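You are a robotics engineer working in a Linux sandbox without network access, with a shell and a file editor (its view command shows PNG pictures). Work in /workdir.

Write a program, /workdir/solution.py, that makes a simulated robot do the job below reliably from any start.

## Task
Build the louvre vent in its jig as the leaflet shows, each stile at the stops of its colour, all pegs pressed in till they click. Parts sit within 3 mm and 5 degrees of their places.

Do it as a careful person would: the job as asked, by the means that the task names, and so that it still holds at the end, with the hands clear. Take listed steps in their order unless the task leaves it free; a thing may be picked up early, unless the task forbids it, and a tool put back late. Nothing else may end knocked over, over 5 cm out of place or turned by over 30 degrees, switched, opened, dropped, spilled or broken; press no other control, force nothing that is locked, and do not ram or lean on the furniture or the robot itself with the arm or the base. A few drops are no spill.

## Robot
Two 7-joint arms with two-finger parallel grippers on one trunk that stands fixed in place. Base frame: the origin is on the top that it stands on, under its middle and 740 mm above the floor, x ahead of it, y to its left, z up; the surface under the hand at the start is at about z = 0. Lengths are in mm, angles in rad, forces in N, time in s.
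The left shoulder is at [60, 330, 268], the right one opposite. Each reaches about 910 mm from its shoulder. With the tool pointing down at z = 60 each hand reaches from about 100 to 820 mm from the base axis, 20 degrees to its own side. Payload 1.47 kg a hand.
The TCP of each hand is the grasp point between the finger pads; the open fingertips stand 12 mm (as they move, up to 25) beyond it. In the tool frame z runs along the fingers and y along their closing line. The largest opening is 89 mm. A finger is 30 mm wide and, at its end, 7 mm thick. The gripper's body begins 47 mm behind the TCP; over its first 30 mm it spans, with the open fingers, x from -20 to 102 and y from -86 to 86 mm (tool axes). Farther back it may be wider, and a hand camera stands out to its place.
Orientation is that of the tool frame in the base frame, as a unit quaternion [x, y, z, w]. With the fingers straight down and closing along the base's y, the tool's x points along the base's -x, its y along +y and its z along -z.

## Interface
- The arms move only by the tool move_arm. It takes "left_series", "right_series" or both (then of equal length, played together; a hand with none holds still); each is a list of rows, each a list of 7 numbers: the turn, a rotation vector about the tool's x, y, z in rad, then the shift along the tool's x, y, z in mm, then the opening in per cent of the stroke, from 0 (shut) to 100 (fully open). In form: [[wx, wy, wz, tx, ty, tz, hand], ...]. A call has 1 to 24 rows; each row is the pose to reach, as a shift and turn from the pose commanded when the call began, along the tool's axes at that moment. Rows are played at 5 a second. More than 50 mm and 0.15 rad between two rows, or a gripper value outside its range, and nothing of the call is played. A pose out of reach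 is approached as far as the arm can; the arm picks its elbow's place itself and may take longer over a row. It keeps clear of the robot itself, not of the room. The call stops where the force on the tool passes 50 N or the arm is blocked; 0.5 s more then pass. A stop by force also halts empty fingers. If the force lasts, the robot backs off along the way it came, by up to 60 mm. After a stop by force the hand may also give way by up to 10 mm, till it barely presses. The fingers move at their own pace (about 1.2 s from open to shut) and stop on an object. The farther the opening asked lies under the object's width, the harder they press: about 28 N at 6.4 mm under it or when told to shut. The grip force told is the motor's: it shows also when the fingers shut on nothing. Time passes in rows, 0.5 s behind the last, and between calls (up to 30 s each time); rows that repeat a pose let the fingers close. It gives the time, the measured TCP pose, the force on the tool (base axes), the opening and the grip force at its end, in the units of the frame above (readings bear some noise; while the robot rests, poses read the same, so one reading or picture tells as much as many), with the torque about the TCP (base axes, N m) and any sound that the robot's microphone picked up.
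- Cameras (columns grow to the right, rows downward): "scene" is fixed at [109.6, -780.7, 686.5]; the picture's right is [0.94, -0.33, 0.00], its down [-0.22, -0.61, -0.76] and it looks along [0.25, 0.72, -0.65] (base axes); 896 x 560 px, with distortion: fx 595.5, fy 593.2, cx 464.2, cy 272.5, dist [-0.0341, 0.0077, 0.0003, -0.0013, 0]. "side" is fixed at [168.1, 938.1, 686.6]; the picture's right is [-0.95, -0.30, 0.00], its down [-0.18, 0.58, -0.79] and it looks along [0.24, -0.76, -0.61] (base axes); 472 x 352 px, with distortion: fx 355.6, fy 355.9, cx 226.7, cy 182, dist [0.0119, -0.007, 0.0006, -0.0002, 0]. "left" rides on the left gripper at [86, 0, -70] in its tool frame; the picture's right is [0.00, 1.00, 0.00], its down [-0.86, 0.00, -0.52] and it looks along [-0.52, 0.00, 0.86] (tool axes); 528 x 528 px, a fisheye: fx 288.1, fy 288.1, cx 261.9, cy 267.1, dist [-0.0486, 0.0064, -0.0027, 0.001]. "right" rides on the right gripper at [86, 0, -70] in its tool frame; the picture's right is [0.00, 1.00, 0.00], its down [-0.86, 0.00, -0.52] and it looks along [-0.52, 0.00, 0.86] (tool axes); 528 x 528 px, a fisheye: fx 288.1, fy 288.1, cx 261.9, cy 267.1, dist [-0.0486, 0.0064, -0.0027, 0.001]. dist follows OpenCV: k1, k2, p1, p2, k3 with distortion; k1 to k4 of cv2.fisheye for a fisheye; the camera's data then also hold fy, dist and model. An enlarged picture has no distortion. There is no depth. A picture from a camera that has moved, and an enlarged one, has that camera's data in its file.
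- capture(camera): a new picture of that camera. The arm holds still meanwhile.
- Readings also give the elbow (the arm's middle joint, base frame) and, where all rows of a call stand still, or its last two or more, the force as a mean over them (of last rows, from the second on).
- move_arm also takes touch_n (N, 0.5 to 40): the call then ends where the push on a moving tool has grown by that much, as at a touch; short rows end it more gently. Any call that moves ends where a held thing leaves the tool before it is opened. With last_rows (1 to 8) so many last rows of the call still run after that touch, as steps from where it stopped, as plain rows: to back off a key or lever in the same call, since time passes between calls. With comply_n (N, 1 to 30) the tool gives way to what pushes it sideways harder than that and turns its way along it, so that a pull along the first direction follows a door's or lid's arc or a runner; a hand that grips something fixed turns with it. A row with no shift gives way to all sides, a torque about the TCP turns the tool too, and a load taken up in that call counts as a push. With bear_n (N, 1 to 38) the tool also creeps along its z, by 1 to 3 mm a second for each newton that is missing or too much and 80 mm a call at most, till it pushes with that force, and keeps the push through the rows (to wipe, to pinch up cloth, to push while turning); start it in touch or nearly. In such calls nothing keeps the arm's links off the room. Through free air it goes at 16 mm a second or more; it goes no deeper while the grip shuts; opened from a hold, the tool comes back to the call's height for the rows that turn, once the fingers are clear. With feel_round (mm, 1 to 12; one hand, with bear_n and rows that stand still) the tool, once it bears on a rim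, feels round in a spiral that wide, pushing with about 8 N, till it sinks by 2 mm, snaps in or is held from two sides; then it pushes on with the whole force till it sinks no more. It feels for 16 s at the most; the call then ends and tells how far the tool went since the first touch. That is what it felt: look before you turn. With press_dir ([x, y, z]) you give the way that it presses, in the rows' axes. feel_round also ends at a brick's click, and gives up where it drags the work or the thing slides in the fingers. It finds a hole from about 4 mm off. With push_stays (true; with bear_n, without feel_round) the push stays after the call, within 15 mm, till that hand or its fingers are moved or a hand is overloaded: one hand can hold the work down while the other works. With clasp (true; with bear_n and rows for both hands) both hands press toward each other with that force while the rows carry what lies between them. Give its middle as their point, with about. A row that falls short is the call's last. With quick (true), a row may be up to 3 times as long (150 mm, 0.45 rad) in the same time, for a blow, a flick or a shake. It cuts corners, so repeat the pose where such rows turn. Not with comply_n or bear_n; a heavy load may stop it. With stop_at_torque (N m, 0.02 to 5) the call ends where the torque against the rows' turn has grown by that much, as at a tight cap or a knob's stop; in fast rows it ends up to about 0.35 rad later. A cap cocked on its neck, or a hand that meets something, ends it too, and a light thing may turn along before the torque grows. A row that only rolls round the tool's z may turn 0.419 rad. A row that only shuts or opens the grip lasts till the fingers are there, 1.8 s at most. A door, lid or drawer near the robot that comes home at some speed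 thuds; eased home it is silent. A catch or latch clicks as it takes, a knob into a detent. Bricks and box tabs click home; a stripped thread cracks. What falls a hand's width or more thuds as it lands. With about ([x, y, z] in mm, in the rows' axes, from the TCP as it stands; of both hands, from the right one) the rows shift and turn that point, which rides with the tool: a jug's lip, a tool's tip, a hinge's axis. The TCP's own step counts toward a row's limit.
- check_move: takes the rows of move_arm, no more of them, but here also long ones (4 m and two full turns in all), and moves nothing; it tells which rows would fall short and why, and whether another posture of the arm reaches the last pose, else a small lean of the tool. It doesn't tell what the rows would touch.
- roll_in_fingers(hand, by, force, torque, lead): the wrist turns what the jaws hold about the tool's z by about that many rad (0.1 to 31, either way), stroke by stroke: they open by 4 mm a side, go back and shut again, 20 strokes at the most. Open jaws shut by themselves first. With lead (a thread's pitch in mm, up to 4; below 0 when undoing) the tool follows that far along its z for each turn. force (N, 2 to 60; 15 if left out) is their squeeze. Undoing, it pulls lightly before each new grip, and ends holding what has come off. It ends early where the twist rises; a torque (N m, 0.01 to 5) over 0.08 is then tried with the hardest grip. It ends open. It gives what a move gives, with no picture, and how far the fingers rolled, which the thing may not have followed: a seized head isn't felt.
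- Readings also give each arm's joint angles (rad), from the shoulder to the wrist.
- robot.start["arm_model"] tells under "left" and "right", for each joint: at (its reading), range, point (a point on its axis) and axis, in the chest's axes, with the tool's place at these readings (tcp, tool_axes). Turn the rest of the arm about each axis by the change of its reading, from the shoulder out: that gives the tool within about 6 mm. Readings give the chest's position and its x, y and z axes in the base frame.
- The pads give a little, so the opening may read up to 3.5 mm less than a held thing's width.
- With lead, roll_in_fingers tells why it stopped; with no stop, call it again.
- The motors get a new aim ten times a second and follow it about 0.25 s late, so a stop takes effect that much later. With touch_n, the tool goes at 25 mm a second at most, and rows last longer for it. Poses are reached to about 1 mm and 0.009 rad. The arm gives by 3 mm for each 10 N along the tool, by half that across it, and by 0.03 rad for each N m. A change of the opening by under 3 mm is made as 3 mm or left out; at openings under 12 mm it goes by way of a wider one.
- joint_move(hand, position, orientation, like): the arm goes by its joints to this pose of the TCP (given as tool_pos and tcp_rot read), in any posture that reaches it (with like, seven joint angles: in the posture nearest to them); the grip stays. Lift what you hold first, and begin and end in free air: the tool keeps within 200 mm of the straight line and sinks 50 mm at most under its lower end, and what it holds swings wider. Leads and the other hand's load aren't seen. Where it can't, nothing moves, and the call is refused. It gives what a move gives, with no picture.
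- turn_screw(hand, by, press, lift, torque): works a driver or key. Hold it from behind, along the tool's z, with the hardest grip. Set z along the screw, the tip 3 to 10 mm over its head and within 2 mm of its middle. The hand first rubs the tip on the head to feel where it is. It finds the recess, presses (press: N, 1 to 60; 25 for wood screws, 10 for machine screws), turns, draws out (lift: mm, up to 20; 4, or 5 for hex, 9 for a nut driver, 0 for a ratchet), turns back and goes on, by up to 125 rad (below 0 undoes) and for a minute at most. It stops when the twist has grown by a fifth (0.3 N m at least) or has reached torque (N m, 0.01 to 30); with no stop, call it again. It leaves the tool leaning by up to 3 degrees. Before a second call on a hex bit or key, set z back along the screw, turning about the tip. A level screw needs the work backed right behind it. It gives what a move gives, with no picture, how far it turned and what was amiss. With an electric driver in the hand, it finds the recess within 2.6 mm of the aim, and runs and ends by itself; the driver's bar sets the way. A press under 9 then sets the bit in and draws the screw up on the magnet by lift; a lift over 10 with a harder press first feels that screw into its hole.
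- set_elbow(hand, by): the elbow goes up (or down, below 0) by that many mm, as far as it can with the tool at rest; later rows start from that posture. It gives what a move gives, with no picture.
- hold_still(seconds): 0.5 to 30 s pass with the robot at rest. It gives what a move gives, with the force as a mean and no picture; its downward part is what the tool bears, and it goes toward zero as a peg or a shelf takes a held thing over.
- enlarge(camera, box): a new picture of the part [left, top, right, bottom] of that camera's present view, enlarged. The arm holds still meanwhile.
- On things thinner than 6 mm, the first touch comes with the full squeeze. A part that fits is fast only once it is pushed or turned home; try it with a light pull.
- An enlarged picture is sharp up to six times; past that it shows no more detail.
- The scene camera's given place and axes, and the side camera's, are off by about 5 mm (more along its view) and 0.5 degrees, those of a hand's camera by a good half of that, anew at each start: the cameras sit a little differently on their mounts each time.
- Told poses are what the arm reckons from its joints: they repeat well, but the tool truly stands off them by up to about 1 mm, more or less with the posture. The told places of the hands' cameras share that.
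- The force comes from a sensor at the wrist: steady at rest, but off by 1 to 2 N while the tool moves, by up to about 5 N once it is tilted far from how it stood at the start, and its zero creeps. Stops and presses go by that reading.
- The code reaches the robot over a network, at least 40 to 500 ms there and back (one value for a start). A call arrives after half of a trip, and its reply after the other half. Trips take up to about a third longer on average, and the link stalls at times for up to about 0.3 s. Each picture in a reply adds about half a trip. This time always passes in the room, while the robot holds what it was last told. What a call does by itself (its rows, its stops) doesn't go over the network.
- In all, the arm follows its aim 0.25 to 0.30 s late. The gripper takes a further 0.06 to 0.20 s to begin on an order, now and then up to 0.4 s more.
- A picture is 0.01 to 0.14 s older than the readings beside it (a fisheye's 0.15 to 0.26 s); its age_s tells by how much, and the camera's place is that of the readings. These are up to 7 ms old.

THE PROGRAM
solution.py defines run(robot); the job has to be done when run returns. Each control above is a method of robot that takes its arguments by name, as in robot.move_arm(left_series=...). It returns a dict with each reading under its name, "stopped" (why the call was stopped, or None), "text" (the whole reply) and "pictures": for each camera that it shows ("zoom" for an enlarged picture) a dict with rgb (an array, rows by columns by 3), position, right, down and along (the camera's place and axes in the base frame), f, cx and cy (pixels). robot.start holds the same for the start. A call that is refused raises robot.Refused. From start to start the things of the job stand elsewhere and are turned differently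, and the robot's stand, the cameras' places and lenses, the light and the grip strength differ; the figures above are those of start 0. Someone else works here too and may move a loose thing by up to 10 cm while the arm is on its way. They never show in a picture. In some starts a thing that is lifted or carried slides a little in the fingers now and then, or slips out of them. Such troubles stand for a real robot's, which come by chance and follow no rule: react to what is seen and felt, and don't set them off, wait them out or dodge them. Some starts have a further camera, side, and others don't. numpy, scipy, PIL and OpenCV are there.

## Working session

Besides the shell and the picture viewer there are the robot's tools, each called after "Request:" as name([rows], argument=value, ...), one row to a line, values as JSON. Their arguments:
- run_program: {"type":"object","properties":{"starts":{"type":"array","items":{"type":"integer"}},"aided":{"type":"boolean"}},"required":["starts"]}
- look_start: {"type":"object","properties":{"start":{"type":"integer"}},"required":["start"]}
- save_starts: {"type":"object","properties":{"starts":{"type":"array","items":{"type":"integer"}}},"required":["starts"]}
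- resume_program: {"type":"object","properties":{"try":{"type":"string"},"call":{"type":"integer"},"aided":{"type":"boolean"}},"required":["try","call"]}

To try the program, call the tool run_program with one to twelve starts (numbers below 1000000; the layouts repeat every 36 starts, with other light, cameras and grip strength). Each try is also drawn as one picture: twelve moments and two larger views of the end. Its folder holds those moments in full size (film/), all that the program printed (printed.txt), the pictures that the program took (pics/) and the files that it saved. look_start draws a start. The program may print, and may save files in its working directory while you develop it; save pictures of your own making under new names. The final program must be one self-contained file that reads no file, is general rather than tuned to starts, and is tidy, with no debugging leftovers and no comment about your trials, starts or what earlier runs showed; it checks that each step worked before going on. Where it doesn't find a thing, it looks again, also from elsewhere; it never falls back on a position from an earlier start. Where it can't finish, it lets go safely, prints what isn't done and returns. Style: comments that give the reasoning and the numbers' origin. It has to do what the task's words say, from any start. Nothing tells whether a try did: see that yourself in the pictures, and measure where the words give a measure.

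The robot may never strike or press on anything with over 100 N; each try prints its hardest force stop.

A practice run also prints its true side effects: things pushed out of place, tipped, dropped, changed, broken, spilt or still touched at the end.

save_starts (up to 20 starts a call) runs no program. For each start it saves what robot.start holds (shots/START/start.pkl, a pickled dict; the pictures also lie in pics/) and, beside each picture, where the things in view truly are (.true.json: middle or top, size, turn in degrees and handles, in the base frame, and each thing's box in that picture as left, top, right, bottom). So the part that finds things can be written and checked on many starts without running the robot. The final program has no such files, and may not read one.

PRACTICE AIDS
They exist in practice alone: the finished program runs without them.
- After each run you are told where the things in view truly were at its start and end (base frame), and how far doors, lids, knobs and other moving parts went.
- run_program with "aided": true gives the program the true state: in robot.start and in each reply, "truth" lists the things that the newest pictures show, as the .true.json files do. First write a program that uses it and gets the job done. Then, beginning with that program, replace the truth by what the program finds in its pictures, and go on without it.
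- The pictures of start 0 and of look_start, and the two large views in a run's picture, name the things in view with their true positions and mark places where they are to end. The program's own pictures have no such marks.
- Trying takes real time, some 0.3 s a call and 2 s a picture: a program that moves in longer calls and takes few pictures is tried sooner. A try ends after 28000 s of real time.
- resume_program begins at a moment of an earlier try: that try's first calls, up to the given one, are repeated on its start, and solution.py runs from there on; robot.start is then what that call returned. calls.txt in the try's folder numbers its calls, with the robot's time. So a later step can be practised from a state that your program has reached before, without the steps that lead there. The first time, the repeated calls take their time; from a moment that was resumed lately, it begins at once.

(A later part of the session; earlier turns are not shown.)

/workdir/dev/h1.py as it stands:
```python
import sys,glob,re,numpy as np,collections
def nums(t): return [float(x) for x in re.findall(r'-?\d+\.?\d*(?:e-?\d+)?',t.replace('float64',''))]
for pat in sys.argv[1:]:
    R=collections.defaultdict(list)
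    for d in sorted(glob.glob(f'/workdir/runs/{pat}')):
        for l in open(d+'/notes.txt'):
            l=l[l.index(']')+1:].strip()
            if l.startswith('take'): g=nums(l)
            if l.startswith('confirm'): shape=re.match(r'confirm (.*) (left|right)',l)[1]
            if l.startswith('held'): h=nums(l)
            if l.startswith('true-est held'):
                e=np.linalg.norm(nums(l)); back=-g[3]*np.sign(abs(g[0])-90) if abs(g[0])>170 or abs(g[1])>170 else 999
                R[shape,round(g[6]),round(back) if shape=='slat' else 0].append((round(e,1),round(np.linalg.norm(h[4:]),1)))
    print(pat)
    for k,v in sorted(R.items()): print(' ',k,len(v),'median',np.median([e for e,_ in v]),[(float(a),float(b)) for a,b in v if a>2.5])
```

```bash
cd /workdir; sed -n 1,360p src/g_steps.py
```

```text
# ---------------------------------------------------------------------------------------------
# Grips: the tool's pose in a thing's frame. The fingers always close along the thing's y.
# ---------------------------------------------------------------------------------------------

Grip = namedtuple("Grip", "tool width opening cost")
SLAT_ASIDE = 50.0       # a slat's end is as pale as lit wood, so it is looked at this far out, over the bench
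SHALLOW = 37.5          # a slat held by its width is let go this short, or a finger would meet the next slat


def fingers_at(point, yaw, lean, width):
    """The tool that closes square to yaw, leans toward yaw, and has its fingertips' lowest edge
    level with the point. Both ways round: with the camera behind and in front."""
    ends = shift(*point) @ turn(EZ, yaw) @ shift(z=15 * abs(np.sin(lean))) @ turn(EY, lean)
    return [ends @ flip @ DOWN @ shift(z=-fingertip(width)) for flip in (np.eye(4), HALF_TURN)]


def bar_grips(shape, face, depths=(1,)):
    """Onto one face of a long part and across it: by its middle, or off it and leaning where room
    is short. depths are shares of the depth that the fingertips should have below that face."""
    top = pose(shape.middle, np.array([EX, np.cross(face, EX), face]).T)
    _, width, height = np.ptp(apply(inv(top), shape.body(1e4)), axis=0)
    # That depth, the play round the part when the fingers open, and how far from its middle it can be held.
    depth, play, furthest = {RED_STILE: (22, 14, 60), BLUE_STILE: (22, 14, 60), RAIL: (13, 14, 45),
                             BEAD: (10.2, 14, 75), SLAT: (20, 8.5, 40)}[shape]
    if face[2] < 0.5:       # so little that the lower finger clears the bench when the part is tipped
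        depth, play, furthest = (6.4, 12, 66) if shape is SLAT and face[1] else (9, 14, furthest)
    back = 12 * (width < 10)        # so that the camera looks along a slat's top edge, not at its end face
    grips = []
    for along, lean, spare, share in itertools.product(np.linspace(-furthest, furthest, 5), (0, -0.25, 0.25), (play, 5), depths):
        cost = abs(along) / 30 + abs(lean) * 8 + 3 * (spare < play) + 6 * (1 - share)
        grips += [Grip(top @ tool @ shift(-back), width, width + spare, cost)
                  for tool in fingers_at((along, 0, height / 2 - share * depth), 0, lean, width)]
    return grips


def standing_grips(peg):
    """From above, by the top of a peg that stands in a hole."""
    level = peg.shape.length - 11
    return [Grip(tool, peg.shape.width, peg.shape.width + 10, abs(lean) * 8)
            for yaw, lean in itertools.product(np.arange(6) * np.pi / 6, (0, -0.25, 0.25))
            for tool in fingers_at((0, 0, level), yaw, lean, peg.shape.width)]


def free_length(grip, gap):
    """How deep a held peg can go into its hole before a finger lands beside it."""
    return apply(grip, finger_corners(gap))[:, 2].min()


def lying_grips(peg):
    """Across a lying peg and leaning toward its top, so that a leaning hand can stand it up.
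    The fingertips' edge crosses its axis 10 mm from its top; the rest is free to go in."""
    point, axis = apply(peg.place, (peg.shape.length - 10) * EZ), peg.place[:3, 2]
    yaw, level, width = np.arctan2(axis[1], axis[0]), peg.shape.lowest(peg.place) + 1.5, peg.shape.width
    grips = []
    for lean, spare in itertools.product((0.97, 0.85, 0.72, 0.6), (10, 5)):
        # The fingertips' lowest corner is at level, and the crossing that far up along their edge.
        up = min((point[2] - level) / np.sin(lean), 30)
        middle = flat(*point[:2], level, yaw) @ shift((up - 15) * np.cos(lean))
        tool = inv(peg.place) @ fingers_at(middle[:3, 3], yaw, lean, width)[0]
        short = max(0, PEG_DEPTH[peg.shape] - 9 - free_length(tool, width))     # of the hole's tight part
        grips.append(Grip(tool, width, width + spare, abs(0.85 - lean) * 4 + (spare < 10) + short))
    return grips


def fitting_grips(thing):
    """The grips with which a part can go into its seat."""
    if isinstance(thing.shape, Peg):
        return standing_grips(thing) if thing.standing else lying_grips(thing)
    face = upward(thing.place)
    return bar_grips(thing.shape, face) if face[2] > 0 or (face[1] and thing.shape is SLAT) else []


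def rescue_grips(thing):
    """Grips that only move a lying peg. It may touch a wall; then the very edges of the pads
    have to do: across its thick end, across its shaft alone, or on its two ends."""
    peg, axis, level = thing.shape, thing.place[:3, 2], thing.shape.lowest(thing.place) + 1.2
    heights = np.linspace(0, peg.length, 40)
    sides = np.outer(np.interp(heights, *peg.profile.T), unit(np.cross(thing.place[2, :3], EZ)))
    waist = np.vstack([np.outer(heights, EZ) + a * sides for a in (-1, 1)])     # its outline from above
    holds = [(peg.length - 7 + along, 0, 0, peg.width, abs(along) / 8) for along in (0, -12, 12)]
    holds += [(along, 0, 0, 2 * peg.profile[1, 1], 2) for along in (16, 8, 0, -5)]
    holds += [(peg.length / 2, aside, np.pi / 2, peg.length, 2.5 + abs(aside) / 8) for aside in (0, -9, 9, -13, 13)]
    grips = []
    for (along, aside, across, width, cost), lean, (askew, spare, extra) in itertools.product(
            holds, (0, -0.3, 0.3, -0.55, 0.55), ((0, 10, 0), (0, 5, 1), (0.45, 11, 5), (-0.45, 11, 5))):
        if askew and across:
            continue        # pads that come askew turn a peg by its sides, but squeeze it out by its ends
        yaw = np.arctan2(axis[1], axis[0]) + across + askew
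        point = apply(flat(*apply(thing.place, along * EZ)[:2], level, yaw), aside * EX)
        tools = [inv(thing.place) @ tool for tool in fingers_at(point, yaw, lean, width)]
        x, y, z = apply(inv(tools[0]), waist).T
        between = y[(np.abs(x) < 14) & (z < fingertip(width) - 1)]
        if (len(between) > 7 and np.ptp(between) > width - 1.5
                and distances(apply(inv(tools[0]), peg.skin), hand_boxes(width + spare)).min() > 1):
            grips += [Grip(tool, width, width + spare, cost + extra + abs(lean) * 4) for tool in tools]
    return grips


def face_of(tool):
    """The face of a long part that a grip comes onto."""
    k = 1 + np.abs(tool[1:3, 2]).argmax()
    return -np.eye(3)[k] * np.sign(tool[k, 2])


def pressing_grips(peg):
    """The shut fingertips on a peg's top."""
    return [Grip(tool @ shift(z=15 * abs(np.tan(lean))), 0, 0, abs(lean) * 16)
            for yaw, lean in itertools.product(np.arange(6) * np.pi / 6, (0, -0.2, 0.2))
            for tool in fingers_at((0, 0, peg.shape.length), yaw, lean, 0)]


def squared(measured, planned):
    """The grip once the pads have shut: they centre a thing and turn it parallel to themselves."""
    closing = planned[:3, 1]
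    position = measured[:3, 3] + closing * (closing @ (planned[:3, 3] - measured[:3, 3]))
    return pose(position) @ turn(np.cross(measured[:3, 1], closing)) @ pose(rotation=measured[:3, :3])


def turns_of(shape, seat):
    """All the poses in which a part fills its seat."""
    count = 12 if isinstance(shape, Peg) else 2 if shape.symmetric else 1
    poses = [seat @ turn(EZ, 2 * np.pi * k / count) for k in range(count)]
    return poses + [place @ turn(EY, np.pi) for place in poses if shape is SLAT]


def tipped(shape, place, face):
    """The pose in which to let go of a thing that is held by this face, so that it comes to rest at place.

    If that face has to end at the side, the thing is stood on its far lower edge, just past its
    balance, and topples.
    """
    face = place[:3, :3] @ face
    if isinstance(shape, Peg) or face[2] > 0.5:
        return place
    corners = apply(place, shape.body(1e4))
    pivot = corners[np.argmin(corners @ (face + EZ))]
    lever = apply(place, shape.middle) - pivot
    angle = min(np.arctan2(lever @ face, lever[2]) - 0.15, 0.8)
    return pose(pivot) @ turn(np.cross(face, EZ), angle) @ pose(-pivot) @ place


class Job(Bench):
    def __init__(self, robot):
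        super().__init__(robot)
        self.lost = []              # things that went missing, each with the poses it may be in
        self.seat = np.eye(4)       # where the part of the present step is to go
        self.choice = None          # the arm and the grip that were last planned,
        self.failed = Counter()     # and how often each such choice has failed in the present step
        self.dead_ends = []         # places from which no hand could bring the present part to its seat

    # ----- Taking

    def awkward(self, arm, tool, gap, thing):
        strain = arm.strain(tool)
        room = self.room(tool, gap, thing) if strain < np.inf else 0
        return strain + max(0, 5 - room) if room > 0.5 else np.inf

    def seat_for(self, arm, thing, grip, width, seats):
        """Of the seats, the one that this arm serves best with this grip; None if there is none."""
        costs = [self.awkward(arm, seat @ grip, width + 6, thing) + k / 100 for k, seat in enumerate(seats)]
        for k in np.argsort(costs)[:3]:
            tool = seats[k] @ grip
            hover = shift(z=15) @ tool @ shift(SLAT_ASIDE * (thing.shape is SLAT), 0, -70)
            if costs[k] < np.inf and arm.reaches([hover, shift(z=-6) @ tool]):
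                return seats[k]
        return None

    def plan(self, thing, grips, seats):
        """An arm, a grip with which it can take the thing, and one of the seats that it can
        then bring it to. None if there are none."""
        options = []
        for arm, (k, grip) in itertools.product(self.arms, enumerate(grips)):
            failures = 3 * self.failed[arm, k] + sum(n for (other, _), n in self.failed.items() if other is arm)
            cost = grip.cost + failures + (arm is not self.active)
            bound = cost + arm.strain(thing.place @ grip.tool) + min(arm.strain(seat @ grip.tool) for seat in seats)
            options.append((bound, len(options), cost, arm, k))
        # Room is slow to reckon, so it is added only for options that could still be the best.
        checked = []
        for bound, order, cost, arm, k in sorted(options) + [(np.inf, 0, 0, None, 0)]:
            while checked and min(checked)[0] <= bound:
                checked.sort()
                self.choice = best_arm, best = checked.pop(0)[2:]
                self.use(best_arm)
                tool = thing.place @ grips[best].tool
                if best_arm.reaches([tool @ shift(z=-70), tool]):
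                    seat = self.seat_for(best_arm, thing, grips[best].tool, grips[best].width, seats)
                    if seat is not None:
                        return best_arm, grips[best], seat
            if bound == np.inf:
                return None
            cost += self.awkward(arm, thing.place @ grips[k].tool, grips[k].opening, thing)
            if cost < np.inf:
                cost += min(self.awkward(arm, seat @ grips[k].tool, grips[k].width + 6, thing) for seat in seats)
            if cost < np.inf:
                checked.append((cost, order, arm, k))

    def lose(self, thing, *hints):
        """Forget where a thing is. It will be looked for before the next part is taken."""
        rises = (-14, -4) if isinstance(thing.shape, Peg) else range(0, 41, 8) if thing.shape is SLAT else (0, 8)
        self.things.remove(thing)
        self.lost.append((thing, [*hints, *(self.seat @ shift(z=rise) for rise in rises)]))

    def approach(self, thing, arm, grip):
        """Go to 70 mm before a thing, and measure it from there."""
        note("take", to_six(grip.tool), grip[1:])
        self.travel(arm, thing.place @ grip.tool @ shift(z=-70), grip.opening)
        if not self.confirm(arm, thing, 1.5 if thing.shape is BUTTON_PEG else 4.0, widely=True):
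            self.lose(thing)
            raise Gone(f"the {thing.shape.name} is not where it was seen")

    def grasp(self, thing, arm, grip):
        """Feel the way down round a thing, look again and grip."""
        self.approach(thing, arm, grip)
        name, tool = thing.shape.name, thing.place @ grip.tool
        arm.move(tool @ shift(z=-45), tool, tool, touch_n=6)
        if apart(arm.tool, tool) > 2.5 or not self.confirm(arm, thing, 1.0, least=0.3):
            arm.move(tool @ shift(z=-70))
            self.lose(thing, thing.place)
            raise Trouble(f"the {name} did not come between the fingers")
        arm.set_gap(0)
        if not grip.width - 4.5 < arm.gap < grip.width + 2:
            arm.set_gap(grip.opening)
            arm.move(tool @ shift(z=-70))
            self.lose(thing, thing.place)
            raise Trouble(f"the {name} was not gripped")
        arm.load, arm.width, arm.taken_from, thing.views = thing, arm.gap, thing.place, []
        arm.grip = squared(inv(thing.place) @ arm.tool, grip.tool)

    def take(self, thing, arm, grip):
        self.grasp(thing, arm, grip)
        in_slot = thing.shape is SLAT and grip.width < 10
        arm.move(pose((50 * thing.place[:3, 2]) if in_slot else 35 * EZ) @ arm.aimed, stride=12)

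    def fetch(self, shape, seat):
        """Take a loose part. Returns the arm, and the seat turned as suits that arm."""
        self.seat = seat
        while self.lost:
            self.find_again(*self.lost.pop())
        for height in (300, 220):
            if not self.all(shape, False):
                self.survey([shape], (0, 0), height, 16)
        loose = sorted(self.all(shape, False), key=lambda thing: (not thing.views, apart(thing.place, seat)))
        if not loose:
            raise Stuck(f"no {shape.name} was found")
        for thing in loose:
            if shape is SLAT and thing.place[2, 2] < 0:     # it is the same upside down
                thing.place = thing.place @ turn(EY, np.pi)
            for moved in (False, True):
                shallow = shape is SLAT and upward(thing.place)[1] != 0
                choice = self.plan(thing, fitting_grips(thing), turns_of(shape, seat @ shift(z=SHALLOW * shallow)))
                if choice:
                    self.take(thing, *choice[:2])
                    return choice[0], choice[2]
                self.dead_ends.append(thing.middle)
                if moved or not self.move_clear(thing):
                    break
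        for thing in loose:
            self.drag_clear(thing)
        raise Trouble(f"no hand can bring the {shape.name} to its place")

    # ----- Laying things aside

    def free_places(self, thing, taken, face):
        """Places on the bare bench where the thing can lie, and from which it can go to its seat,
        the best first. A peg stays as it lay; a long part turns by a quarter at most."""
        shape, rest = thing.shape, np.eye(4)
        if isinstance(shape, Peg):
            rest = turn(np.cross(taken[:3, 2], taken[:3, 2] * (1, 1, 0))) @ pose(rotation=taken[:3, :3])
        elif shape is SLAT or face[2] < 0:
            rest = turn(EX, np.pi / 2 * (face[1] or 1))
        rest = shift(*-apply(rest, shape.middle)[:2], -shape.lowest(rest)) @ rest
        grips = fitting_grips(Thing(shape, rest)) or bar_grips(shape, upward(rest))
        grips = [grip for grip in grips if grip.cost == min(other.cost for other in grips)]
        others = [one for other in self.things if other is not thing for one in other.solids()]
        others += [(pose(end), np.zeros(3)) for end in self.dead_ends]
        spots = np.array(list(itertools.product(range(-160, 121, 40), range(-440, 441, 40), [10])), float)
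        clear = np.minimum(distances(spots, others) - min(shape.radius, 60), 50) - np.linalg.norm(spots, axis=1) / 20
        seats, options, places = turns_of(shape, self.seat), [], []
        for arm, grip in itertools.product(self.arms, grips):
            seating = min(self.awkward(arm, seat @ grip.tool, grip.width + 6, thing) for seat in seats)
            for spot, yaw in itertools.product(spots[np.argsort(-clear)[:36]], np.arange(8) * np.pi / 4):
                place = flat(*spot[:2], 0, yaw) @ rest
                cost = min(seating, 10) + arm.strain(place @ grip.tool) + apart(place, thing.place) / 150
                options.append((cost, len(options), place, grip))
        for cost, _, place, grip in sorted(options):
            if cost == np.inf or len(places) == 24:
                break
            if (sum(apart(place, other) < 30 for other in places) < 5
                    and distances(apply(place, shape.body(10)), others).min() > 20
                    and self.room(place @ grip.tool, grip.opening, thing) > 12):
                places.append(place)
        return places

    def let_go(self, arm):
        thing = arm.load
        thing.place = arm.tool @ inv(arm.grip)
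        arm.load = None
        arm.set_gap(arm.width + 7)
        arm.move(arm.aimed @ shift(z=-25), stride=12)

    def lay_down(self, arm, place, hover=35):
        """Set the load down by touch, so that it comes to rest at place."""
        thing, release = arm.load, tipped(arm.load.shape, place, face_of(arm.grip))
        self.travel(arm, shift(z=hover) @ release @ arm.grip)
        arm.move(shift(z=-2) @ release @ arm.grip, stride=5, touch_n=5)
        self.let_go(arm)
        thing.place = place
        if release is not place:
            self.lose(thing)        # where it toppled to has to be seen

    def move_clear(self, thing):
        """Lay a thing somewhere better, if no hand can grip it as its seat needs. False if that fails too."""
        shape = thing.shape
        if isinstance(shape, Peg):
            holds = [] if thing.standing else [(EZ, rescue_grips(thing))]
        else:
            faces = sorted((EY, -EY, EZ, -EZ), key=lambda face: -thing.place[2, :3] @ face)
            holds = [(face, bar_grips(shape, face, (1, 0.65, 0.4))) for face in faces if thing.place[2, :3] @ face > 0.45]
        for face, grips in holds:
            places = self.free_places(thing, thing.place, face)
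            releases = [tipped(shape, place, face) for place in places]
            choice = places and self.plan(thing, grips, releases)
            if choice:
                arm, grip, release = choice
                self.take(thing, arm, grip)
                self.lay_down(arm, next(place for place, other in zip(places, releases) if other is release))
                if thing not in self.things:
                    raise Gone(f"the {shape.name} had to be turned over")
                return True
        return False

    def ways_out(self, thing):
        """Straight ways over the bench that make room for the fingers beside a thing, the best first."""
        axis, body = thing.place[:3, :3] @ thing.shape.axis, apply(thing.place, thing.shape.body(8.0))
        across = unit(np.cross(axis, EZ))
        reach = np.abs((body - thing.middle) @ across).max() + 4
        fingers = [(thing.middle + a * axis + b * across) * (1, 1, 0) + 3 * EZ for a in (-15, 0, 15) for b in (-reach, reach)]
        light = [other for other in self.things if not other.fixed or other.shape is RACK]
        solids, fast = self.solids(thing), self.solids(*light)

        def free(way, boxes):
            sunk = [(distances(body + part * way, boxes) < -1.5).sum() for part in np.linspace(0, 1, 12)]
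            return max(sunk) <= sunk[0] + 1

        ways = []
        for bearing, far in itertools.product(np.arange(16) * np.pi / 8, (14, 24, 40, 70, 100, 140, 180)):
            heading = apply(turn(EZ, bearing), across)
            if free(far * heading, fast) and free((far - 14) * heading, solids):        # it may nudge light things
                ways.append((far / 20 - min(distances(fingers + far * heading, solids).min(), 15), len(ways), far * heading))
        return [way for _, _, way in sorted(ways)]

    def drag_clear(self, thing):
        """Where no grip fits round a thing, the shut fingertips bear on it and draw it into the open."""
        shape, small = thing.shape, isinstance(thing.shape, Peg)
        axis = thing.place[:3, :3] @ shape.axis
        yaw = np.arctan2(axis[1], axis[0])
        spots = [apply(thing.place, (shape.length - 9) * EZ) + shape.width / 2 * EZ] if small else [
            np.r_[thing.middle[:2], thing.top] + along * axis for along in (0, -35, 35)]
        grips = [Grip(inv(thing.place) @ tool, 0, 0, k + abs(lean) * 8) for k, spot in enumerate(spots)
```

```bash
cd /workdir; sed -n 361,710p src/g_steps.py
```

```text
                 for lean in (0, -0.4, 0.4) for tool in fingers_at(spot, yaw, lean, 0)]
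        for way in self.ways_out(thing)[:6] if abs(axis[2]) < 0.6 else ():
            choice = self.plan(thing, grips, [pose(way) @ thing.place])
            if choice:
                arm, grip, _ = choice
                self.approach(thing, arm, grip)
                tool = thing.place @ grip.tool
                if not arm.move(shift(z=20) @ tool, shift(z=-5) @ tool, stride=8, touch_n=3):
                    arm.move(arm.aimed, pose(way) @ arm.aimed, stride=np.linalg.norm(way) / 20, bear_n=4)
                    thing.place = pose(way) @ thing.place
                note("drag", way, to_six(inv(tool) @ arm.tool), arm.force)
                arm.move(shift(z=50) @ arm.aimed, stride=12)
                self.lose(thing)
                raise Gone(f"the {shape.name} had to be drawn into the open")

    def unload(self):
        """Get the hands empty after a trouble."""
        for arm in self.both:
            thing = arm.load
            if thing and arm.gap < arm.width - 3:
                thing.place, arm.load = arm.tool @ inv(arm.grip), None
                self.lose(thing, arm.taken_from)
                arm.move(arm.aimed @ shift(z=-40), stride=12)
            elif thing and isinstance(thing.shape, Peg) and arm.taken_from[2, 2] > 0.9:
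                self.lay_down(arm, arm.taken_from)      # back into its hole: on the bench it would roll
            elif thing:
                arm.move(shift(z=50) @ arm.aimed)
                places = self.free_places(thing, arm.taken_from, face_of(arm.grip))
                releases = [tipped(thing.shape, place, face_of(arm.grip)) for place in places]
                release = self.seat_for(arm, thing, arm.grip, arm.width, releases)
                if release is None:
                    raise Stuck(f"there is no room to lay the {thing.shape.name} down")
                self.lay_down(arm, next(place for place, other in zip(places, releases) if other is release), 60)

    # ----- Putting

    def vent(self):
        """The jig and all that is built into it so far, as one shape."""
        vent = Shape("vent")
        for thing in self.things:
            if thing.fixed and thing.shape not in (POST, LEAFLET, RACK):
                vent.add(apply(thing.place, thing.shape.points), thing.shape.tangents @ thing.place[:3, :3].T)
                vent.boxes += thing.solids()
        return vent

    def sight(self, view, others):
        """Where the vent appears in this view. The arm's own errors change with its posture."""
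        seen, share = fit([view], self.vent(), np.eye(4), [0.003, 0.003, 0.004, 1.2, 1.2, 1.2], 2.5, others)
        note("sight", share, to_six(seen))
        return seen

    def hold_over(self, arm, hover, holder=None):
        """Hold the load at hover, and see how it sits in the fingers and where the vent is."""
        thing = arm.load
        self.travel(arm, hover @ arm.grip @ shift(SLAT_ASIDE * (thing.shape is SLAT)))
        thing.place = arm.tool @ inv(arm.grip)
        view = self.look_at(arm, thing)
        # Between the pads a thing can slide, and swivel about their closing line. Of a slat that
        # is seen edge-on, a swivel cannot be told from a slide.
        swivel = 0 if thing.shape is SLAT and arm.width < 20 else 0.06
        spread = in_axes_of(inv(arm.grip), (0.01, swivel, 0.003), (3, 0.7, 2))
        slips = [shift(x, 0, z) for x, z in ((0, 0), (5, 0), (-5, 0), (0, 4), (0, -4), (0, 8), (10, 0), (-10, 0))]
        slips += [turn(EY, angle) for angle in (0.1, -0.1, 0.2, -0.2) if swivel]
        place, share = best_fit([view], thing.shape, [arm.tool @ slip @ inv(arm.grip) for slip in slips], spread, 3.0, enough=0.7)
        note("held", share, to_six(inv(thing.place) @ place))
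        if share < (0.4 if isinstance(thing.shape, Peg) else 0.5):
            show(view, [thing], "held")
            raise Trouble(f"the {thing.shape.name} is not in the fingers as it was")
        thing.place, arm.grip = place, inv(place) @ arm.tool
        seen = self.sight(view, thing.solids(0.5))
        if holder:
            place, share = fit([view], holder.shape, seen @ holder.place, [0.001, 0.001, 0.005, 1, 1, 0.2], 1.5,
                               thing.solids(0.5) + self.solids(holder, thing, seen=seen))
            note("holder", share, to_six(inv(seen @ holder.place) @ place))
            seen = place @ inv(holder.place)
        show(view, [thing, Thing(self.vent(), seen)], "held")
        return seen

    def inspect(self, arm, thing, seat):
        """Measure a part that was let go, against the vent. Returns how far it is off its seat."""
        # The camera is moved off the plane of a slat, to see one of its faces.
        self.travel(arm, shift(z=45 * (thing.shape is SLAT)) @ arm.aimed @ shift(z=-35), FULL_GAP)
        view, shape = arm.look(), thing.shape
        seen = self.sight(view, thing.solids(0.5))
        place, share = fit([view], shape, seen @ seat, [0.02, 0.02, 0.02, 2, 2, 2], 3.0, self.solids(thing, seen=seen))
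        show(view, [Thing(shape, place), Thing(self.vent(), seen)], "inspect")
        thing.place = inv(seen) @ place
        off = np.linalg.norm(apply(thing.place, shape.body(1e4)) - apply(seat, shape.body(1e4)), axis=1).max()
        note("inspect", shape.name, share, to_six(inv(seat) @ thing.place), off)
        return off if share > 0.55 else np.inf

    def lay_in(self, shape, seat, hover, *way):
        """Bring a long part into its seat. hover is the pose in which it is looked at, and way are
        its poses as it goes in, all in the seat's frame."""
        arm, goal = self.fetch(shape, seat)
        thing, spin = arm.load, inv(seat) @ goal
        for _ in range(3):
            into = self.hold_over(arm, seat @ hover @ spin) @ seat
            held = spin @ arm.grip
            arm.move(into @ hover @ held, into @ way[0] @ held)
            arm.move(*[into @ step @ held for step in way], stride=4, touch_n=14)
            note("in", to_six(inv(into) @ arm.tool @ inv(held)), arm.force)
            if (inv(into) @ arm.tool @ inv(held))[2, 3] < 6.5:      # past all chamfers, it drops the rest of the way
                break
            arm.move(into @ shift(z=hover[2, 3]) @ held, stride=8)
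        else:
            raise Trouble(f"the {shape.name} does not go into its seat")
        self.let_go(arm)
        if self.inspect(arm, thing, goal) > 3.2:
            self.lose(thing)
            raise Gone(f"the {shape.name} is not fully in its seat")
        thing.fixed = True

    def put_stile(self, shape, side):
        """The stops' chamfers lead it in."""
        self.lay_in(shape, flat(STILE_X * side, 0, PLATE, -np.pi / 2), shift(z=22), shift(z=14), shift(z=-2.5))

    def put_slat(self, k):
        """A slat has 1 mm of play each way, no more than the arm's own errors.

        So it goes in tipped: one end into its groove's mouth, along to that groove's floor, then
        the other end. A groove's lower wall reaches 9 mm further out than its upper one, and there
        the slat is let down onto that wall. It then slides under the upper wall's sharp lip by its
        own weight. If it were pushed down, friction at one end could wedge it like a drawer.
        """
        stiles = self.all(RED_STILE) + self.all(BLUE_STILE)
        ends = [apply(stile.place, (k * GROOVE_PITCH + GROOVE_MOUTH, 0, 40)) for stile in stiles]
        mouth = pose((ends[0] + ends[1]) / 2) @ turn(EZ, np.arctan2(*(ends[1] - ends[0])[1::-1]))
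        seat = mouth @ turn(EX, np.pi / 4) @ shift(z=22 - GROOVE_LENGTH)
        arm, goal = self.fetch(SLAT, seat)
        slat, spin = arm.load, pose(rotation=(inv(seat) @ goal)[:3, :3])

        def follow(steps, **how):
            """Steps are along the slat, off the groove's middle, out of the seat, and a tip."""
            return arm.move(*[into @ shift(x, y, z) @ turn(EY, tip) @ held for x, y, z, tip in steps], **how)

        entry = [(-1.5, 2.3, 50.5, 0.05), (1.5, 2.3, 50.5, 0.05), (1.5, 2.3, 46.5, 0), (0.3, 2.3, 46.5, 0)]
        for _ in range(3):
            into = self.hold_over(arm, seat @ shift(-1.5, 2.3, 68) @ spin) @ seat
            held = spin @ arm.grip
            follow([(-1.5, 2.3, 68, 0), (-1.5, 2.3, 61, 0.05)])
            # In the mouths it hangs free. An end that stands on a stile pushes back with 5 N and more.
            entered = follow(np.repeat(entry, 2, axis=0), stride=4, touch_n=14) and abs(arm.force @ arm.told[:3, 2]) < 4
            note("in", to_six(inv(into) @ arm.tool @ inv(held)), arm.force, entered)
            if entered and (arm.width < 20 or follow([(0, -2, 46.5, 0)] * 3 + [(0, -2, 41, 0), (0, -0.5, SHALLOW, 0)],
                                                     stride=4, touch_n=20)):
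                break
            follow([(0, 2.3, 68, 0)], stride=8)
        else:
            raise Trouble("the slat does not go into its grooves")
        if arm.width < 20:
            # Opened by twice 2.3 mm, the lower pad lines up with the lower wall, and bears the slat.
            arm.load = None
            arm.set_gap(12.6)
            arm.move(into @ shift(0.3, 2.3, 18) @ held, stride=4, touch_n=6)
            arm.move(into @ shift(0.3, 1, 46) @ held, opening=15, stride=12)
        else:
            self.let_go(arm)
        slat.place = seat
        self.push_home(slat)
        slat.place, slat.fixed = seat, True     # the grooves place it better than a picture does

    def push_home(self, slat):
        """Feel for a slat's upper edge with the shut fingertips, and push it home if it hangs."""
        grips = [Grip(tool, 0, 0, 0) for tool in fingers_at((0, 0, 22), 0, 0, 0)]
        choice = self.plan(slat, grips, [slat.place])
        if choice:
            arm, home = choice[0], slat.place @ choice[1].tool
            self.travel(arm, home @ shift(z=-30), 0)
            touched = not arm.move(home @ shift(z=5), stride=5, touch_n=3)
            note("touch", to_six(inv(home) @ arm.tool), arm.force)
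            if touched and (inv(home) @ arm.tool)[2, 3] < -3:
                arm.move(home @ shift(z=5), stride=3, touch_n=10)
                note("push", to_six(inv(home) @ arm.tool), arm.force)
            short = -(inv(home) @ arm.tool)[2, 3]
            arm.move(home @ shift(z=-35), stride=12)
        if not choice or not touched or short > 3 or self.inspect(arm, slat, slat.place) > 5:
            self.lose(slat)
            raise Gone("the slat is not fully in its grooves")

    def put_rail(self, side):
        """Tipped, so that one shoulder drops between the stiles and then guides the other."""
        out = 1.5 * side
        way = [shift(x, y * out, z) @ turn(EY, tip) for x, y, z, tip in (
            (-4, 1, 40, 0.08), (-4, 1, 32, 0.08), (-4, 1, 21, 0.08), (2, 1, 21, 0.08), (2, 1, 16, 0.02),
            (1, 0.5, 10, 0), (0, 0, 4, 0), (0, 0, -2.5, 0))]
        self.lay_in(RAIL, shift(0, RAIL_Y * side, PLATE), *way)

    def put_bead(self, stile):
        self.lay_in(BEAD, stile.place @ shift(z=40), shift(z=10), shift(z=5), shift(z=-1.5))

    def put_peg(self, shape, holder, mouth):
        """Push a peg through its holder and into the tight part of the stile's hole. Let go
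        any higher, it would rattle there and might jump out."""
        arm, turned = self.fetch(shape, holder.place @ mouth @ shift(z=-10))
        peg, clicks = arm.load, arm.clicks
        mouth = inv(holder.place) @ turned @ shift(z=10)

        def sunk():
            return -(inv(hole) @ arm.tool @ inv(arm.grip))[2, 3]

        for _ in range(3):
            hole = self.hold_over(arm, holder.place @ mouth @ shift(z=8), holder) @ holder.place @ mouth
            free = free_length(arm.grip, arm.gap)
            enough = min(PEG_THROUGH[shape] + 2, free - 1.5)
            arm.move(hole @ shift(z=3) @ arm.grip)
            arm.move(hole @ shift(z=-min(free + 1, PEG_DEPTH[shape] - 6)) @ arm.grip, stride=3, touch_n=6)
            note("in", free, to_six(inv(hole) @ arm.tool @ inv(arm.grip)), arm.force)
            for _ in range(2):      # its tip may stand on the holder, and then again on the stile
                if sunk() < enough:
                    arm.move(*[arm.aimed] * 3, bear_n=8, feel_round=3, press_dir=(-arm.aimed[2, :3]).tolist())
                    note("felt", to_six(inv(hole) @ arm.tool @ inv(arm.grip)), arm.force)
            if sunk() >= enough:
                break
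            arm.move(shift(z=8 + sunk()) @ arm.tool, stride=8)
        else:
            raise Trouble(f"the {shape.name} does not go into its hole")
        depth = sunk()
        arm.move(arm.tool)      # takes the push off
        self.let_go(arm)
        peg.place = holder.place @ mouth @ shift(z=-depth)
        peg.fixed, peg.clicked = True, arm.clicks > clicks
        show(self.look_at(arm, peg), [peg], "freed")

    def ease_in(self, peg):
        """Take a peg whose tip stands beside the lower hole, and feel round for that hole."""
        choice = self.plan(peg, standing_grips(peg), [peg.place])
        if choice is None:
            raise Trouble(f"no hand can grip the {peg.shape.name}")
        arm, grip, _ = choice
        self.grasp(peg, arm, grip)
        start, clicks = arm.tool, arm.clicks
        arm.move(*[arm.aimed] * 3, bear_n=12, feel_round=3)
        note("eased", to_six(inv(start) @ arm.tool), arm.force, arm.clicks - clicks)
        self.let_go(arm)
        peg.clicked = arm.clicks > clicks

    def press_peg(self, shape, holder, mouth):
        """Press a peg with the shut fingertips until it clicks."""
        seat = holder.place @ mouth @ shift(z=-PEG_DEPTH[shape])
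        self.seat = holder.place @ mouth @ shift(z=-10)
        if not any(apart(peg.place, seat) < 30 for peg in self.all(shape, True)):
            self.put_peg(shape, holder, mouth)
        peg = min(self.all(shape, True), key=lambda peg: apart(peg.place, seat))
        if self.failed:
            self.ease_in(peg)
        if peg.clicked:
            return
        choice = self.plan(peg, pressing_grips(peg), [seat])
        if choice is None:
            raise Trouble(f"no hand can press the {shape.name}")
        arm, grip, _ = choice
        home = shift(z=seat[2, 3] - peg.place[2, 3]) @ peg.place @ grip.tool
        clicks = arm.clicks
        self.travel(arm, shift(z=26) @ home, 0)
        arm.move(shift(z=-3) @ home, stride=5, touch_n=3)
        note("touch", to_six(inv(home) @ arm.tool), arm.force)
        for force in (22, 38):
            if arm.stopped or force > 22:
                arm.move(*[arm.aimed] * 10, bear_n=force, comply_n=1)
                note("press", to_six(inv(home) @ arm.tool), arm.force, arm.clicks - clicks)
            proud = arm.tool[2, 3] - home[2, 3]
            if arm.clicks > clicks or not -2 < proud < 16:
                break
        arm.move(shift(z=28) @ home)
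        peg.place, peg.clicked = shift(z=max(proud, 0) + seat[2, 3] - peg.place[2, 3]) @ peg.place, arm.clicks > clicks
        if proud < -2 and not peg.clicked:
            self.lose(peg)
            raise Gone(f"the {shape.name} is not in its hole")
        if not peg.clicked:
            raise Trouble(f"the {shape.name} did not click")

    # ----- The job

    def attempt(self, name, step):
        """Try a step until it works. What has failed is shunned in the next try."""
        self.failed.clear()
        self.dead_ends.clear()
        fresh = True
        for _ in range(8):
            try:
                self.unload()
                for arm in self.arms:
                    if arm.wound or not fresh:
                        self.use(arm)
                        self.park(arm)
                        arm.unwind()
                fresh = True
                return step()
            except Gone as trouble:
                print(f"{name}: {trouble}")
            except (Trouble, self.both[0].robot.Refused) as trouble:
                print(f"{name}: {trouble}")
                self.failed[self.choice or (None, 0)] += 1
                fresh = self.failed.total() % 2
        raise Stuck("it failed eight times")

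    def calibrate_arms(self):
        able = [arm for arm in self.both[::-1] if self.calibrate(arm)]
        if not able:
            raise Trouble("no hand gets round the jig to measure it")
        self.arms = able

    def find_parts(self):
        """All of the kit, before any of it is touched: each part is also in the way of the others."""
        self.survey([RED_STILE, BLUE_STILE, RAIL], (0, -300), 380, 6)
        self.survey([SLAT, BLOCK, BEAD], (-40, 330), 360, 6)
        slats = self.all(SLAT)
        if slats:
            middle = np.mean([slat.middle[:2] for slat in slats], 0)
            self.things = [thing for thing in self.things if thing.shape is not RACK]
            self.things.append(Thing(RACK, flat(*middle, 0, yaw_of(slats[0].place)), True))
        self.search_block()
        self.survey([BUTTON_PEG], self.all(BLOCK)[0].middle if self.all(BLOCK) else (0, 300), 300, 5)

    def steps(self):
        """The leaflet's steps in their order, each with its name."""
        yield "find the jig", self.find_jig
        yield "calibrate the cameras", self.calibrate_arms
        yield "find the leaflet", self.find_leaflet
        yield "find the parts", self.find_parts
        yield "red stile", lambda: self.put_stile(RED_STILE, -1)
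        yield "blue stile", lambda: self.put_stile(BLUE_STILE, 1)
        for k in range(-2, 3):
            yield f"slat {k + 3}", functools.partial(self.put_slat, k)
        for side in (-1, 1):
            yield "rail", functools.partial(self.put_rail, side)
        for step, rail, x in itertools.product((self.put_peg, self.press_peg), self.all(RAIL), (-STILE_X, STILE_X)):
            yield "corner peg", functools.partial(step, CORNER_PEG, rail, shift(x, 0, 40))
        for stile in self.all(RED_STILE) + self.all(BLUE_STILE):
            yield "cover bead", functools.partial(self.put_bead, stile)
        for step, bead, x in itertools.product((self.put_peg, self.press_peg), self.all(BEAD), (-BUTTON_Y, BUTTON_Y)):
            yield "button peg", functools.partial(step, BUTTON_PEG, bead, shift(x, 0, 12))

    def finish(self):
        """Leave nothing in the fingers, and take the hands out of the way."""
        failures = (Trouble, Stuck, self.both[0].robot.Refused)
        with contextlib.suppress(*failures):
            self.unload()
        for arm in self.both:
            with contextlib.suppress(*failures):
                if arm.load:        # no free place was found for it: it is set down where it is
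                    arm.move(shift(z=-arm.tool[2, 3]) @ arm.aimed, stride=5, touch_n=4)
                    self.let_go(arm)
            arm.load = None
            with contextlib.suppress(*failures):
                self.park(arm)
```

```bash
cd /workdir; cat dev/k3.py dev/k2.py; python3 dev/h1.py '030_*' | tail -40; grep -n "def upward" -A8 src/*.py; grep -n "GROOVE" src/b0_shape.py | head
```

```text
from k2 import *
rows=[]
for d in sorted(glob.glob('/workdir/runs/030*')+glob.glob('/workdir/runs/027*')):
    M,chest=model(os.path.basename(d)); last={}
    for n,name,side,p,q,l in calls(d):
        s,e,w,T=swivel(M,chest,side,q); sh=apply(chest,M[side]['point'][1]); z=T[:3,2]
        w7=T[:3,3]-247*z-sh; rad=unit(w7*(1,1,0)); c=w7-76*unit(rad-z*(rad@z))
        c2=w7-76*unit(w7-z*(w7@z))
        if side in last and name=='move_arm':
            s0,T0,f0=last[side]; rows.append((side=='right',s,s0,q[3],np.linalg.norm(c),np.linalg.norm(c2),np.hypot(*w[:2]),angle_apart(T,T0),apart(T,T0),f0,e[1],int(d.split('start')[1])%36,n,int(d.split('/')[-1][:3])))
        last[side]=s,T,np.linalg.norm(c)
R=np.array(rows); np.save('/tmp/R.npy',R)
ok=np.abs(R[:,1])<0.4
for k in (4,5,6):
    print('col',k)
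    for lo in range(110,230,10) if k<6 else range(170,290,10):
        m=ok&(R[:,k]>=lo)&(R[:,k]<lo+10); a=(R[:,k]>=lo)&(R[:,k]<lo+10)
        if m.sum() and k!=5: print(lo,m.sum(),np.percentile(R[m,3],[2,50,98]),'swung',(np.abs(R[a,1])>0.7).mean().round(2),a.sum())
m=(R[:,0]==1)&(R[:,10]<-520)&(R[:,11]!=11)&(R[:,4]>150)
print(m.sum(),(R[:,0]==1).sum()); print(R[m][:25,1:].round(2))
from k1 import *
def swivel(M,chest,side,q):
    pts,ax,T=fk(M[side],chest,q); w=pts[4]-pts[1]; e=pts[3]-pts[1]; e=unit(e-unit(w)*(unit(w)@e)); n=unit(np.cross(EZ,w))
    w2=apply(T,(0,0,-220))-pts[1]
    return np.arctan2(n@e,np.cross(unit(w),n)@e),pts[3],w2,T
if __name__=='__main__':
  for spec in sys.argv[1:]:
    run,a,b=spec.split(':'); M,chest=model(run)
    for n,name,side,p,q,l in calls('/workdir/runs/'+run):
        if int(a)<=n<=int(b) and side=='right':
            s,e,w,T=swivel(M,chest,side,q); print(n,name,re.search(r": (\d+)",l)[1],'tcp',p.round(),'sw',round(s,2),'elbow',e.round(),'out',round(np.hypot(*w[:2])),q,'BLOCK'*('outside' in l))
    print()
030_*
  ('blue stile', 32, 0) 12 median 1.25 []
  ('button peg', 16, 0) 11 median 1.3 []
  ('corner peg', 10, 0) 30 median 2.05 [(3.4, 1.7), (4.3, 2.1), (4.3, 3.1), (3.6, 2.8), (3.8, 2.0), (3.4, 2.1), (4.3, 4.3), (2.6, 1.5)]
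  ('cover bead', 32, 0) 20 median 1.4 []
  ('rail', 30, 0) 20 median 1.5 [(2.6, 0.8)]
  ('red stile', 32, 0) 12 median 1.4 []
  ('slat', 8, -28) 15 median 2.6 [(2.6, 2.9), (5.8, 4.1), (6.8, 5.1), (7.5, 5.9), (2.8, 1.5), (7.5, 6.6), (7.7, 5.7), (8.0, 4.7)]
  ('slat', 8, -8) 5 median 1.8 [(3.1, 3.4), (5.2, 6.8)]
  ('slat', 8, 6) 2 median 1.5 []
  ('slat', 8, 12) 34 median 1.1 [(3.8, 1.8), (12.8, 11.5), (3.3, 1.2)]
  ('slat', 8, 32) 1 median 0.9 []
  ('slat', 8, 46) 3 median 8.5 [(7.2, 8.5), (8.5, 1.4), (8.7, 0.4)]
  ('slat', 8, 52) 1 median 5.2 [(5.2, 7.5)]
  ('slat', 44, 999) 22 median 1.25 [(3.5, 7.8)]
src/d_find.py:16:def upward(place):
src/d_find.py-17-    """Which of a thing's own axes, with its sign, is nearest to pointing up."""
src/d_find.py-18-    k = np.abs(place[2, :3]).argmax()
src/d_find.py-19-    return np.eye(3)[k] * np.sign(place[2, k])
src/d_find.py-20-
src/d_find.py-21-
src/d_find.py-22-class Plan:
src/d_find.py-23-    """What a view shows of the level z around a point, as a map of edges and colours."""
src/d_find.py-24-
161:GROOVE_PITCH, GROOVE_MOUTH = 36.0, 19.0     # a groove's mouth lies that far beyond its pitch mark
162:GROOVE_WIDTH, GROOVE_LENGTH = 8.9, 49.5     # the grooves slant by 45 degrees
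210:        mouth = np.array([k * GROOVE_PITCH + GROOVE_MOUTH, 16 * grooved, 40])
211:        lips = [mouth + a * GROOVE_WIDTH / 2 ** 0.5 * EX for a in (-1, 1)]
212:        ends = [mouth + GROOVE_LENGTH * down + a * GROOVE_WIDTH / 2 * across for a in (-1, 1)]
```

```bash
cd /workdir; cat dev/wrap.py dev/fake.py dev/sub.py build.py; ls runs | tail -15; ls runs/030_start37 | grep -v jpg | head -60
```

```text
# ======== development wrapper ========
import pickle, base64, time, traceback, zlib
np.set_printoptions(precision=2, suppress=True, linewidth=220)
DEV = dict(n=0, shown=0)
def fmt(a):
    if isinstance(a, (float, np.floating)): return f"{a:.2f}"
    if isinstance(a, np.ndarray) and a.shape == (6,): return f"<{np.degrees(a[:3]).round(1)} {a[3:].round(1)}>"
    return str(a).replace("\n", " / ")
NOTES = open("notes.txt", "w"); TRUTH = open("truth.txt", "w")
import builtins
def note(*args): builtins.print(f"[{DEV['n']}]", *map(fmt, args), file=NOTES, flush=True)
def print(*args, file=None, **kw):
    if file: return builtins.print(*args, file=file, **kw)
    note("!!", *args); builtins.print(f"[{DEV['n']}]", *args)
def show(view, things, tag):
    s = 2 if view.rgb.shape[0] < 600 else 1
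    im = cv2.resize(view.rgb.astype(np.uint8), None, fx=s, fy=s, interpolation=cv2.INTER_CUBIC)
    for k, t in enumerate(things):
        _, px, *_ = drawn_edges(view, t.shape, t.place, things[0].solids(0.5) if k else ())
        for u in px: cv2.circle(im, tuple(np.round(((u + 0.5) * s - 0.5) * 16).astype(int)), 14, (0, 255, 0) if k == 0 else (0, 200, 255), -1, cv2.LINE_AA, 4)
    DEV['shown'] += 1
    if DEV.get('truth') and tag != 'found':
        o = DEV['job'].active.origin; m = apply(o, things[0].middle)
        c = [t for t in DEV['truth'] if things[0].shape.name.split()[-1] in t['name'] and 'centre' in t]
        if c:
            t = min(c, key=lambda t: np.linalg.norm(t['centre'] - m)); np.linalg.norm(t['centre'] - m) < 25 and note("      true-est", tag, ((t['centre'] - m) @ o[:3, :3]).round(1))
    cv2.imwrite(f"o{DEV['n']:04d}_{tag}{DEV['shown'] if tag == 'found' else ''}.jpg", im[..., ::-1])
class Logged:
    def __init__(self, robot):
        self.r, self.start, self.Refused = robot, robot.start, robot.Refused
        self.log = open("log.txt", "w")
    def __getattr__(self, name):
        def call(**kw):
            DEV['n'] += 1
            t = time.time()
            try: r = getattr(self.r, name)(**kw)
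            except self.Refused as e:
                print(DEV['n'], name, "REFUSED", e, file=self.log, flush=True); note("REFUSED", name, e); raise
            side = next((k[:-7] for k in kw if k.endswith("_series")), kw.get("hand"))
            out = [DEV['n'], name, side, {k: (len(v) if k.endswith("_series") else v) for k, v in kw.items()}, f"{time.time() - t:.1f}s"]
            if side and side + "_tool_pos" in r:
                out += [r['clock']] + [np.array(r[f"{side}_{k}"]) for k in ("tool_pos", "force", "finger_gap", "joint angles")] + [r['stopped']]
                extra = {k: v for k, v in r.items() if k not in self.start and k != 'truth' and 'joints allow' not in k}
                if extra: out.append(extra)
            elif name == "check_move": out.append(r['text'][:200])
            if r.get('truth'): DEV['truth'] = r['truth']; print(DEV['n'], [(t['name'], list(t['centre'])) for t in r['truth'] if 'centre' in t], file=TRUTH, flush=True)
            print(*out, file=self.log, flush=True)
            return r
        return call
SHAPES = {s.name: s for s in globals().copy().values() if isinstance(s, Shape)}
def dump(job, k):
    st = dict(k=k, n=DEV['n'], active=job.active and job.active.side, things=[(t.shape.name, {a: b for a, b in vars(t).items() if a not in ('shape', 'views')}) for t in job.things],
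              arms=[{a: b for a, b in vars(arm).items() if a not in ('robot', 'first_view', 'load')} for arm in job.both], back=job.back, working=[a.side for a in job.arms],
              first=[{a: b for a, b in job.both[0].robot.start['pictures'][s].items() if a != 'rgb'} for s in ('right', 'left')],
              start={a: b for a, b in job.both[0].robot.start.items() if a not in ('pictures', 'text', 'truth')})
    if job.lost: st['lost'] = [(t.shape.name, t.place, h) for t, h in job.lost]
    DEV['k'] = k
    pickle.dump(st, open(f"{'lost' if job.lost else 'state'}{k:02d}_{DEV['n']}.pkl", "wb"))
_fetch = Job.fetch
def fetch(self, shape, seat):
    if self.lost: dump(self, DEV['k'])
    return _fetch(self, shape, seat)
Job.fetch = fetch
_sweep = Arm.sweep
def sweep(self, *poses, opening=None):
    if self.load and DEV.get('drop') is not None:
        path = self.between([self.aimed, *poses], 40, 0.12); k = max(1, int(DEV.pop('drop') * (len(path) - 2)))
        if k > 8: _sweep(self, *path[:k - 8])
        part = path[max(0, k - 8):k + 2]; rows = self.rows(part)
        for row in rows[self.side + '_series'][-3:]: row[6] = (self.width + 12) / FULL_GAP * 100
        self.read(self.robot.move_arm(**rows)); self.aim, self.trust = self.told, 0
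        note("DROPPED", self.load.shape.name, to_six(self.tool @ inv(self.grip)))
        self.move(self.aimed, opening=0)
    return _sweep(self, *poses, opening=opening)
Arm.sweep = sweep
def run(robot):
    robot = Logged(robot); first = 0; real = robot.start
    if STATE:
        st = pickle.loads(zlib.decompress(base64.b64decode(STATE)))
        robot.start = dict(st['start'], text='', pictures={s: dict(p, rgb=np.zeros((528, 528, 3), np.uint8) + 60) for s, p in zip(('right', 'left'), st['first'])})
    job = DEV['job'] = Job(robot)
    if STATE:
        first, DEV['n'] = st['k'], st['n']
        job.back, job.arms = st['back'], [a for a in job.both if a.side in st['working']]
        for arm, d in zip(job.both, st['arms']):
            vars(arm).update(d)
            if arm.side == st['active']: job.active = arm
        for name, d in st['things']:
            t = Thing(SHAPES[name], None); vars(t).update(d); job.things.append(t)
        if 'lost' in st:
            job.lost = [(Thing(SHAPES[name], place), hints) for name, place, hints in st['lost']]
            for arm in job.both:
                arm.read(real); arm.aim, arm.trust, arm.opening = arm.told, 0, arm.gap
    t0 = time.time()
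    try:
        for k, (name, step) in enumerate(job.steps()):
            if k < first or any(s in name for s in SKIP): continue
            dump(job, k)
            if k >= LAST: break
            note("=====", k, name, f"{time.time() - t0:.0f}s")
            rng = np.random.default_rng([k, SEED, int(abs(robot.start['left_tool_pos'][0]) * 10)])
            DEV['drop'] = rng.uniform(0.05, 0.95) if rng.random() < DROP and any(s in name for s in DROPS) else None
            (job.attempt(name, step) if hasattr(job, 'attempt') else step())
        else:
            dump(job, k + 1); note("===== ALL DONE")
    except Exception:
        print(traceback.format_exc()[-500:])
    if hasattr(job, 'finish') and LAST > 50: job.finish()
    print("end", k, name, f"{time.time() - t0:.0f}s", f"cpu {time.process_time():.0f}s")
from off import *
def fakejob(run,k='*'):
    st=state(run,k)
    class R:
        start=dict(st['start'], text='', pictures={s: dict(p, rgb=np.zeros((528, 528, 3), np.uint8) + 60) for s, p in zip(('right', 'left'), st['first'])})
    job=Job(R())
    job.back=st.get('back',385); job.arms=[a for a in job.both if a.side in st.get('working',('left','right'))]
    for arm,d in zip(job.both,st['arms']):
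        vars(arm).update(d); arm.reaches=lambda poses:True
        if arm.side==st['active']: job.active=arm
    job.use=lambda arm:None
    for name,d in st['things']:
        t=Thing(SH[name],None); vars(t).update(d); job.things.append(t)
    return job
def sub(f,*pairs):
    f=f if f[0]=='/' else '/workdir/'+f
    s=open(f).read()
    for a,b in zip(pairs[::2],pairs[1::2]):
        assert s.count(a)==1,(f,a,s.count(a)); s=s.replace(a,b)
    open(f,'w').write(s)
import sys,glob,base64,zlib,re
# build.py [last=N] [state=path] | final
a=dict(x.split('=') if '=' in x else (x,1) for x in sys.argv[1:])
src=''.join(open(f).read() for f in sorted(glob.glob('/workdir/src/*.py')))
if 'final' in a:
    src=re.sub(r'^ *(note|show)\(.*\n','',src,flags=re.M)
else:
    st=base64.b64encode(zlib.compress(open(glob.glob(a['state'])[0],'rb').read())).decode() if 'state' in a else ''
    if st: print(glob.glob(a['state']))
    src+=f"\nDROP={a.get('drop',0)}\nSEED={a.get('seed',0)}\nDROPS={a.get('drops','').split(',')}\nSTATE={st!r}\nLAST={a.get('last',99)}\nSKIP={[s for s in a.get('skip','').split(',') if s]}\n"+open('/workdir/dev/wrap.py').read()
compile(src,'solution.py','exec')
open('/workdir/solution.py','w').write(src)
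027_start9
028_start7
029_start7
030_start36
030_start37
030_start38
030_start39
030_start40
030_start41
030_start42
030_start43
030_start44
030_start45
030_start46
030_start47
calls.txt
film
film.png
log.txt
lost24_681.pkl
notes.txt
pics
printed.txt
solution.py
state00_0.pkl
state01_0.pkl
state02_71.pkl
state03_75.pkl
state04_104.pkl
state05_126.pkl
state06_154.pkl
state07_191.pkl
state08_231.pkl
state09_275.pkl
state10_320.pkl
state11_366.pkl
state12_386.pkl
state13_408.pkl
state14_438.pkl
state15_459.pkl
state16_478.pkl
state17_497.pkl
state18_505.pkl
state19_522.pkl
state20_537.pkl
state21_545.pkl
state22_568.pkl
state23_593.pkl
state24_641.pkl
state25_713.pkl
state26_739.pkl
truth.txt
```

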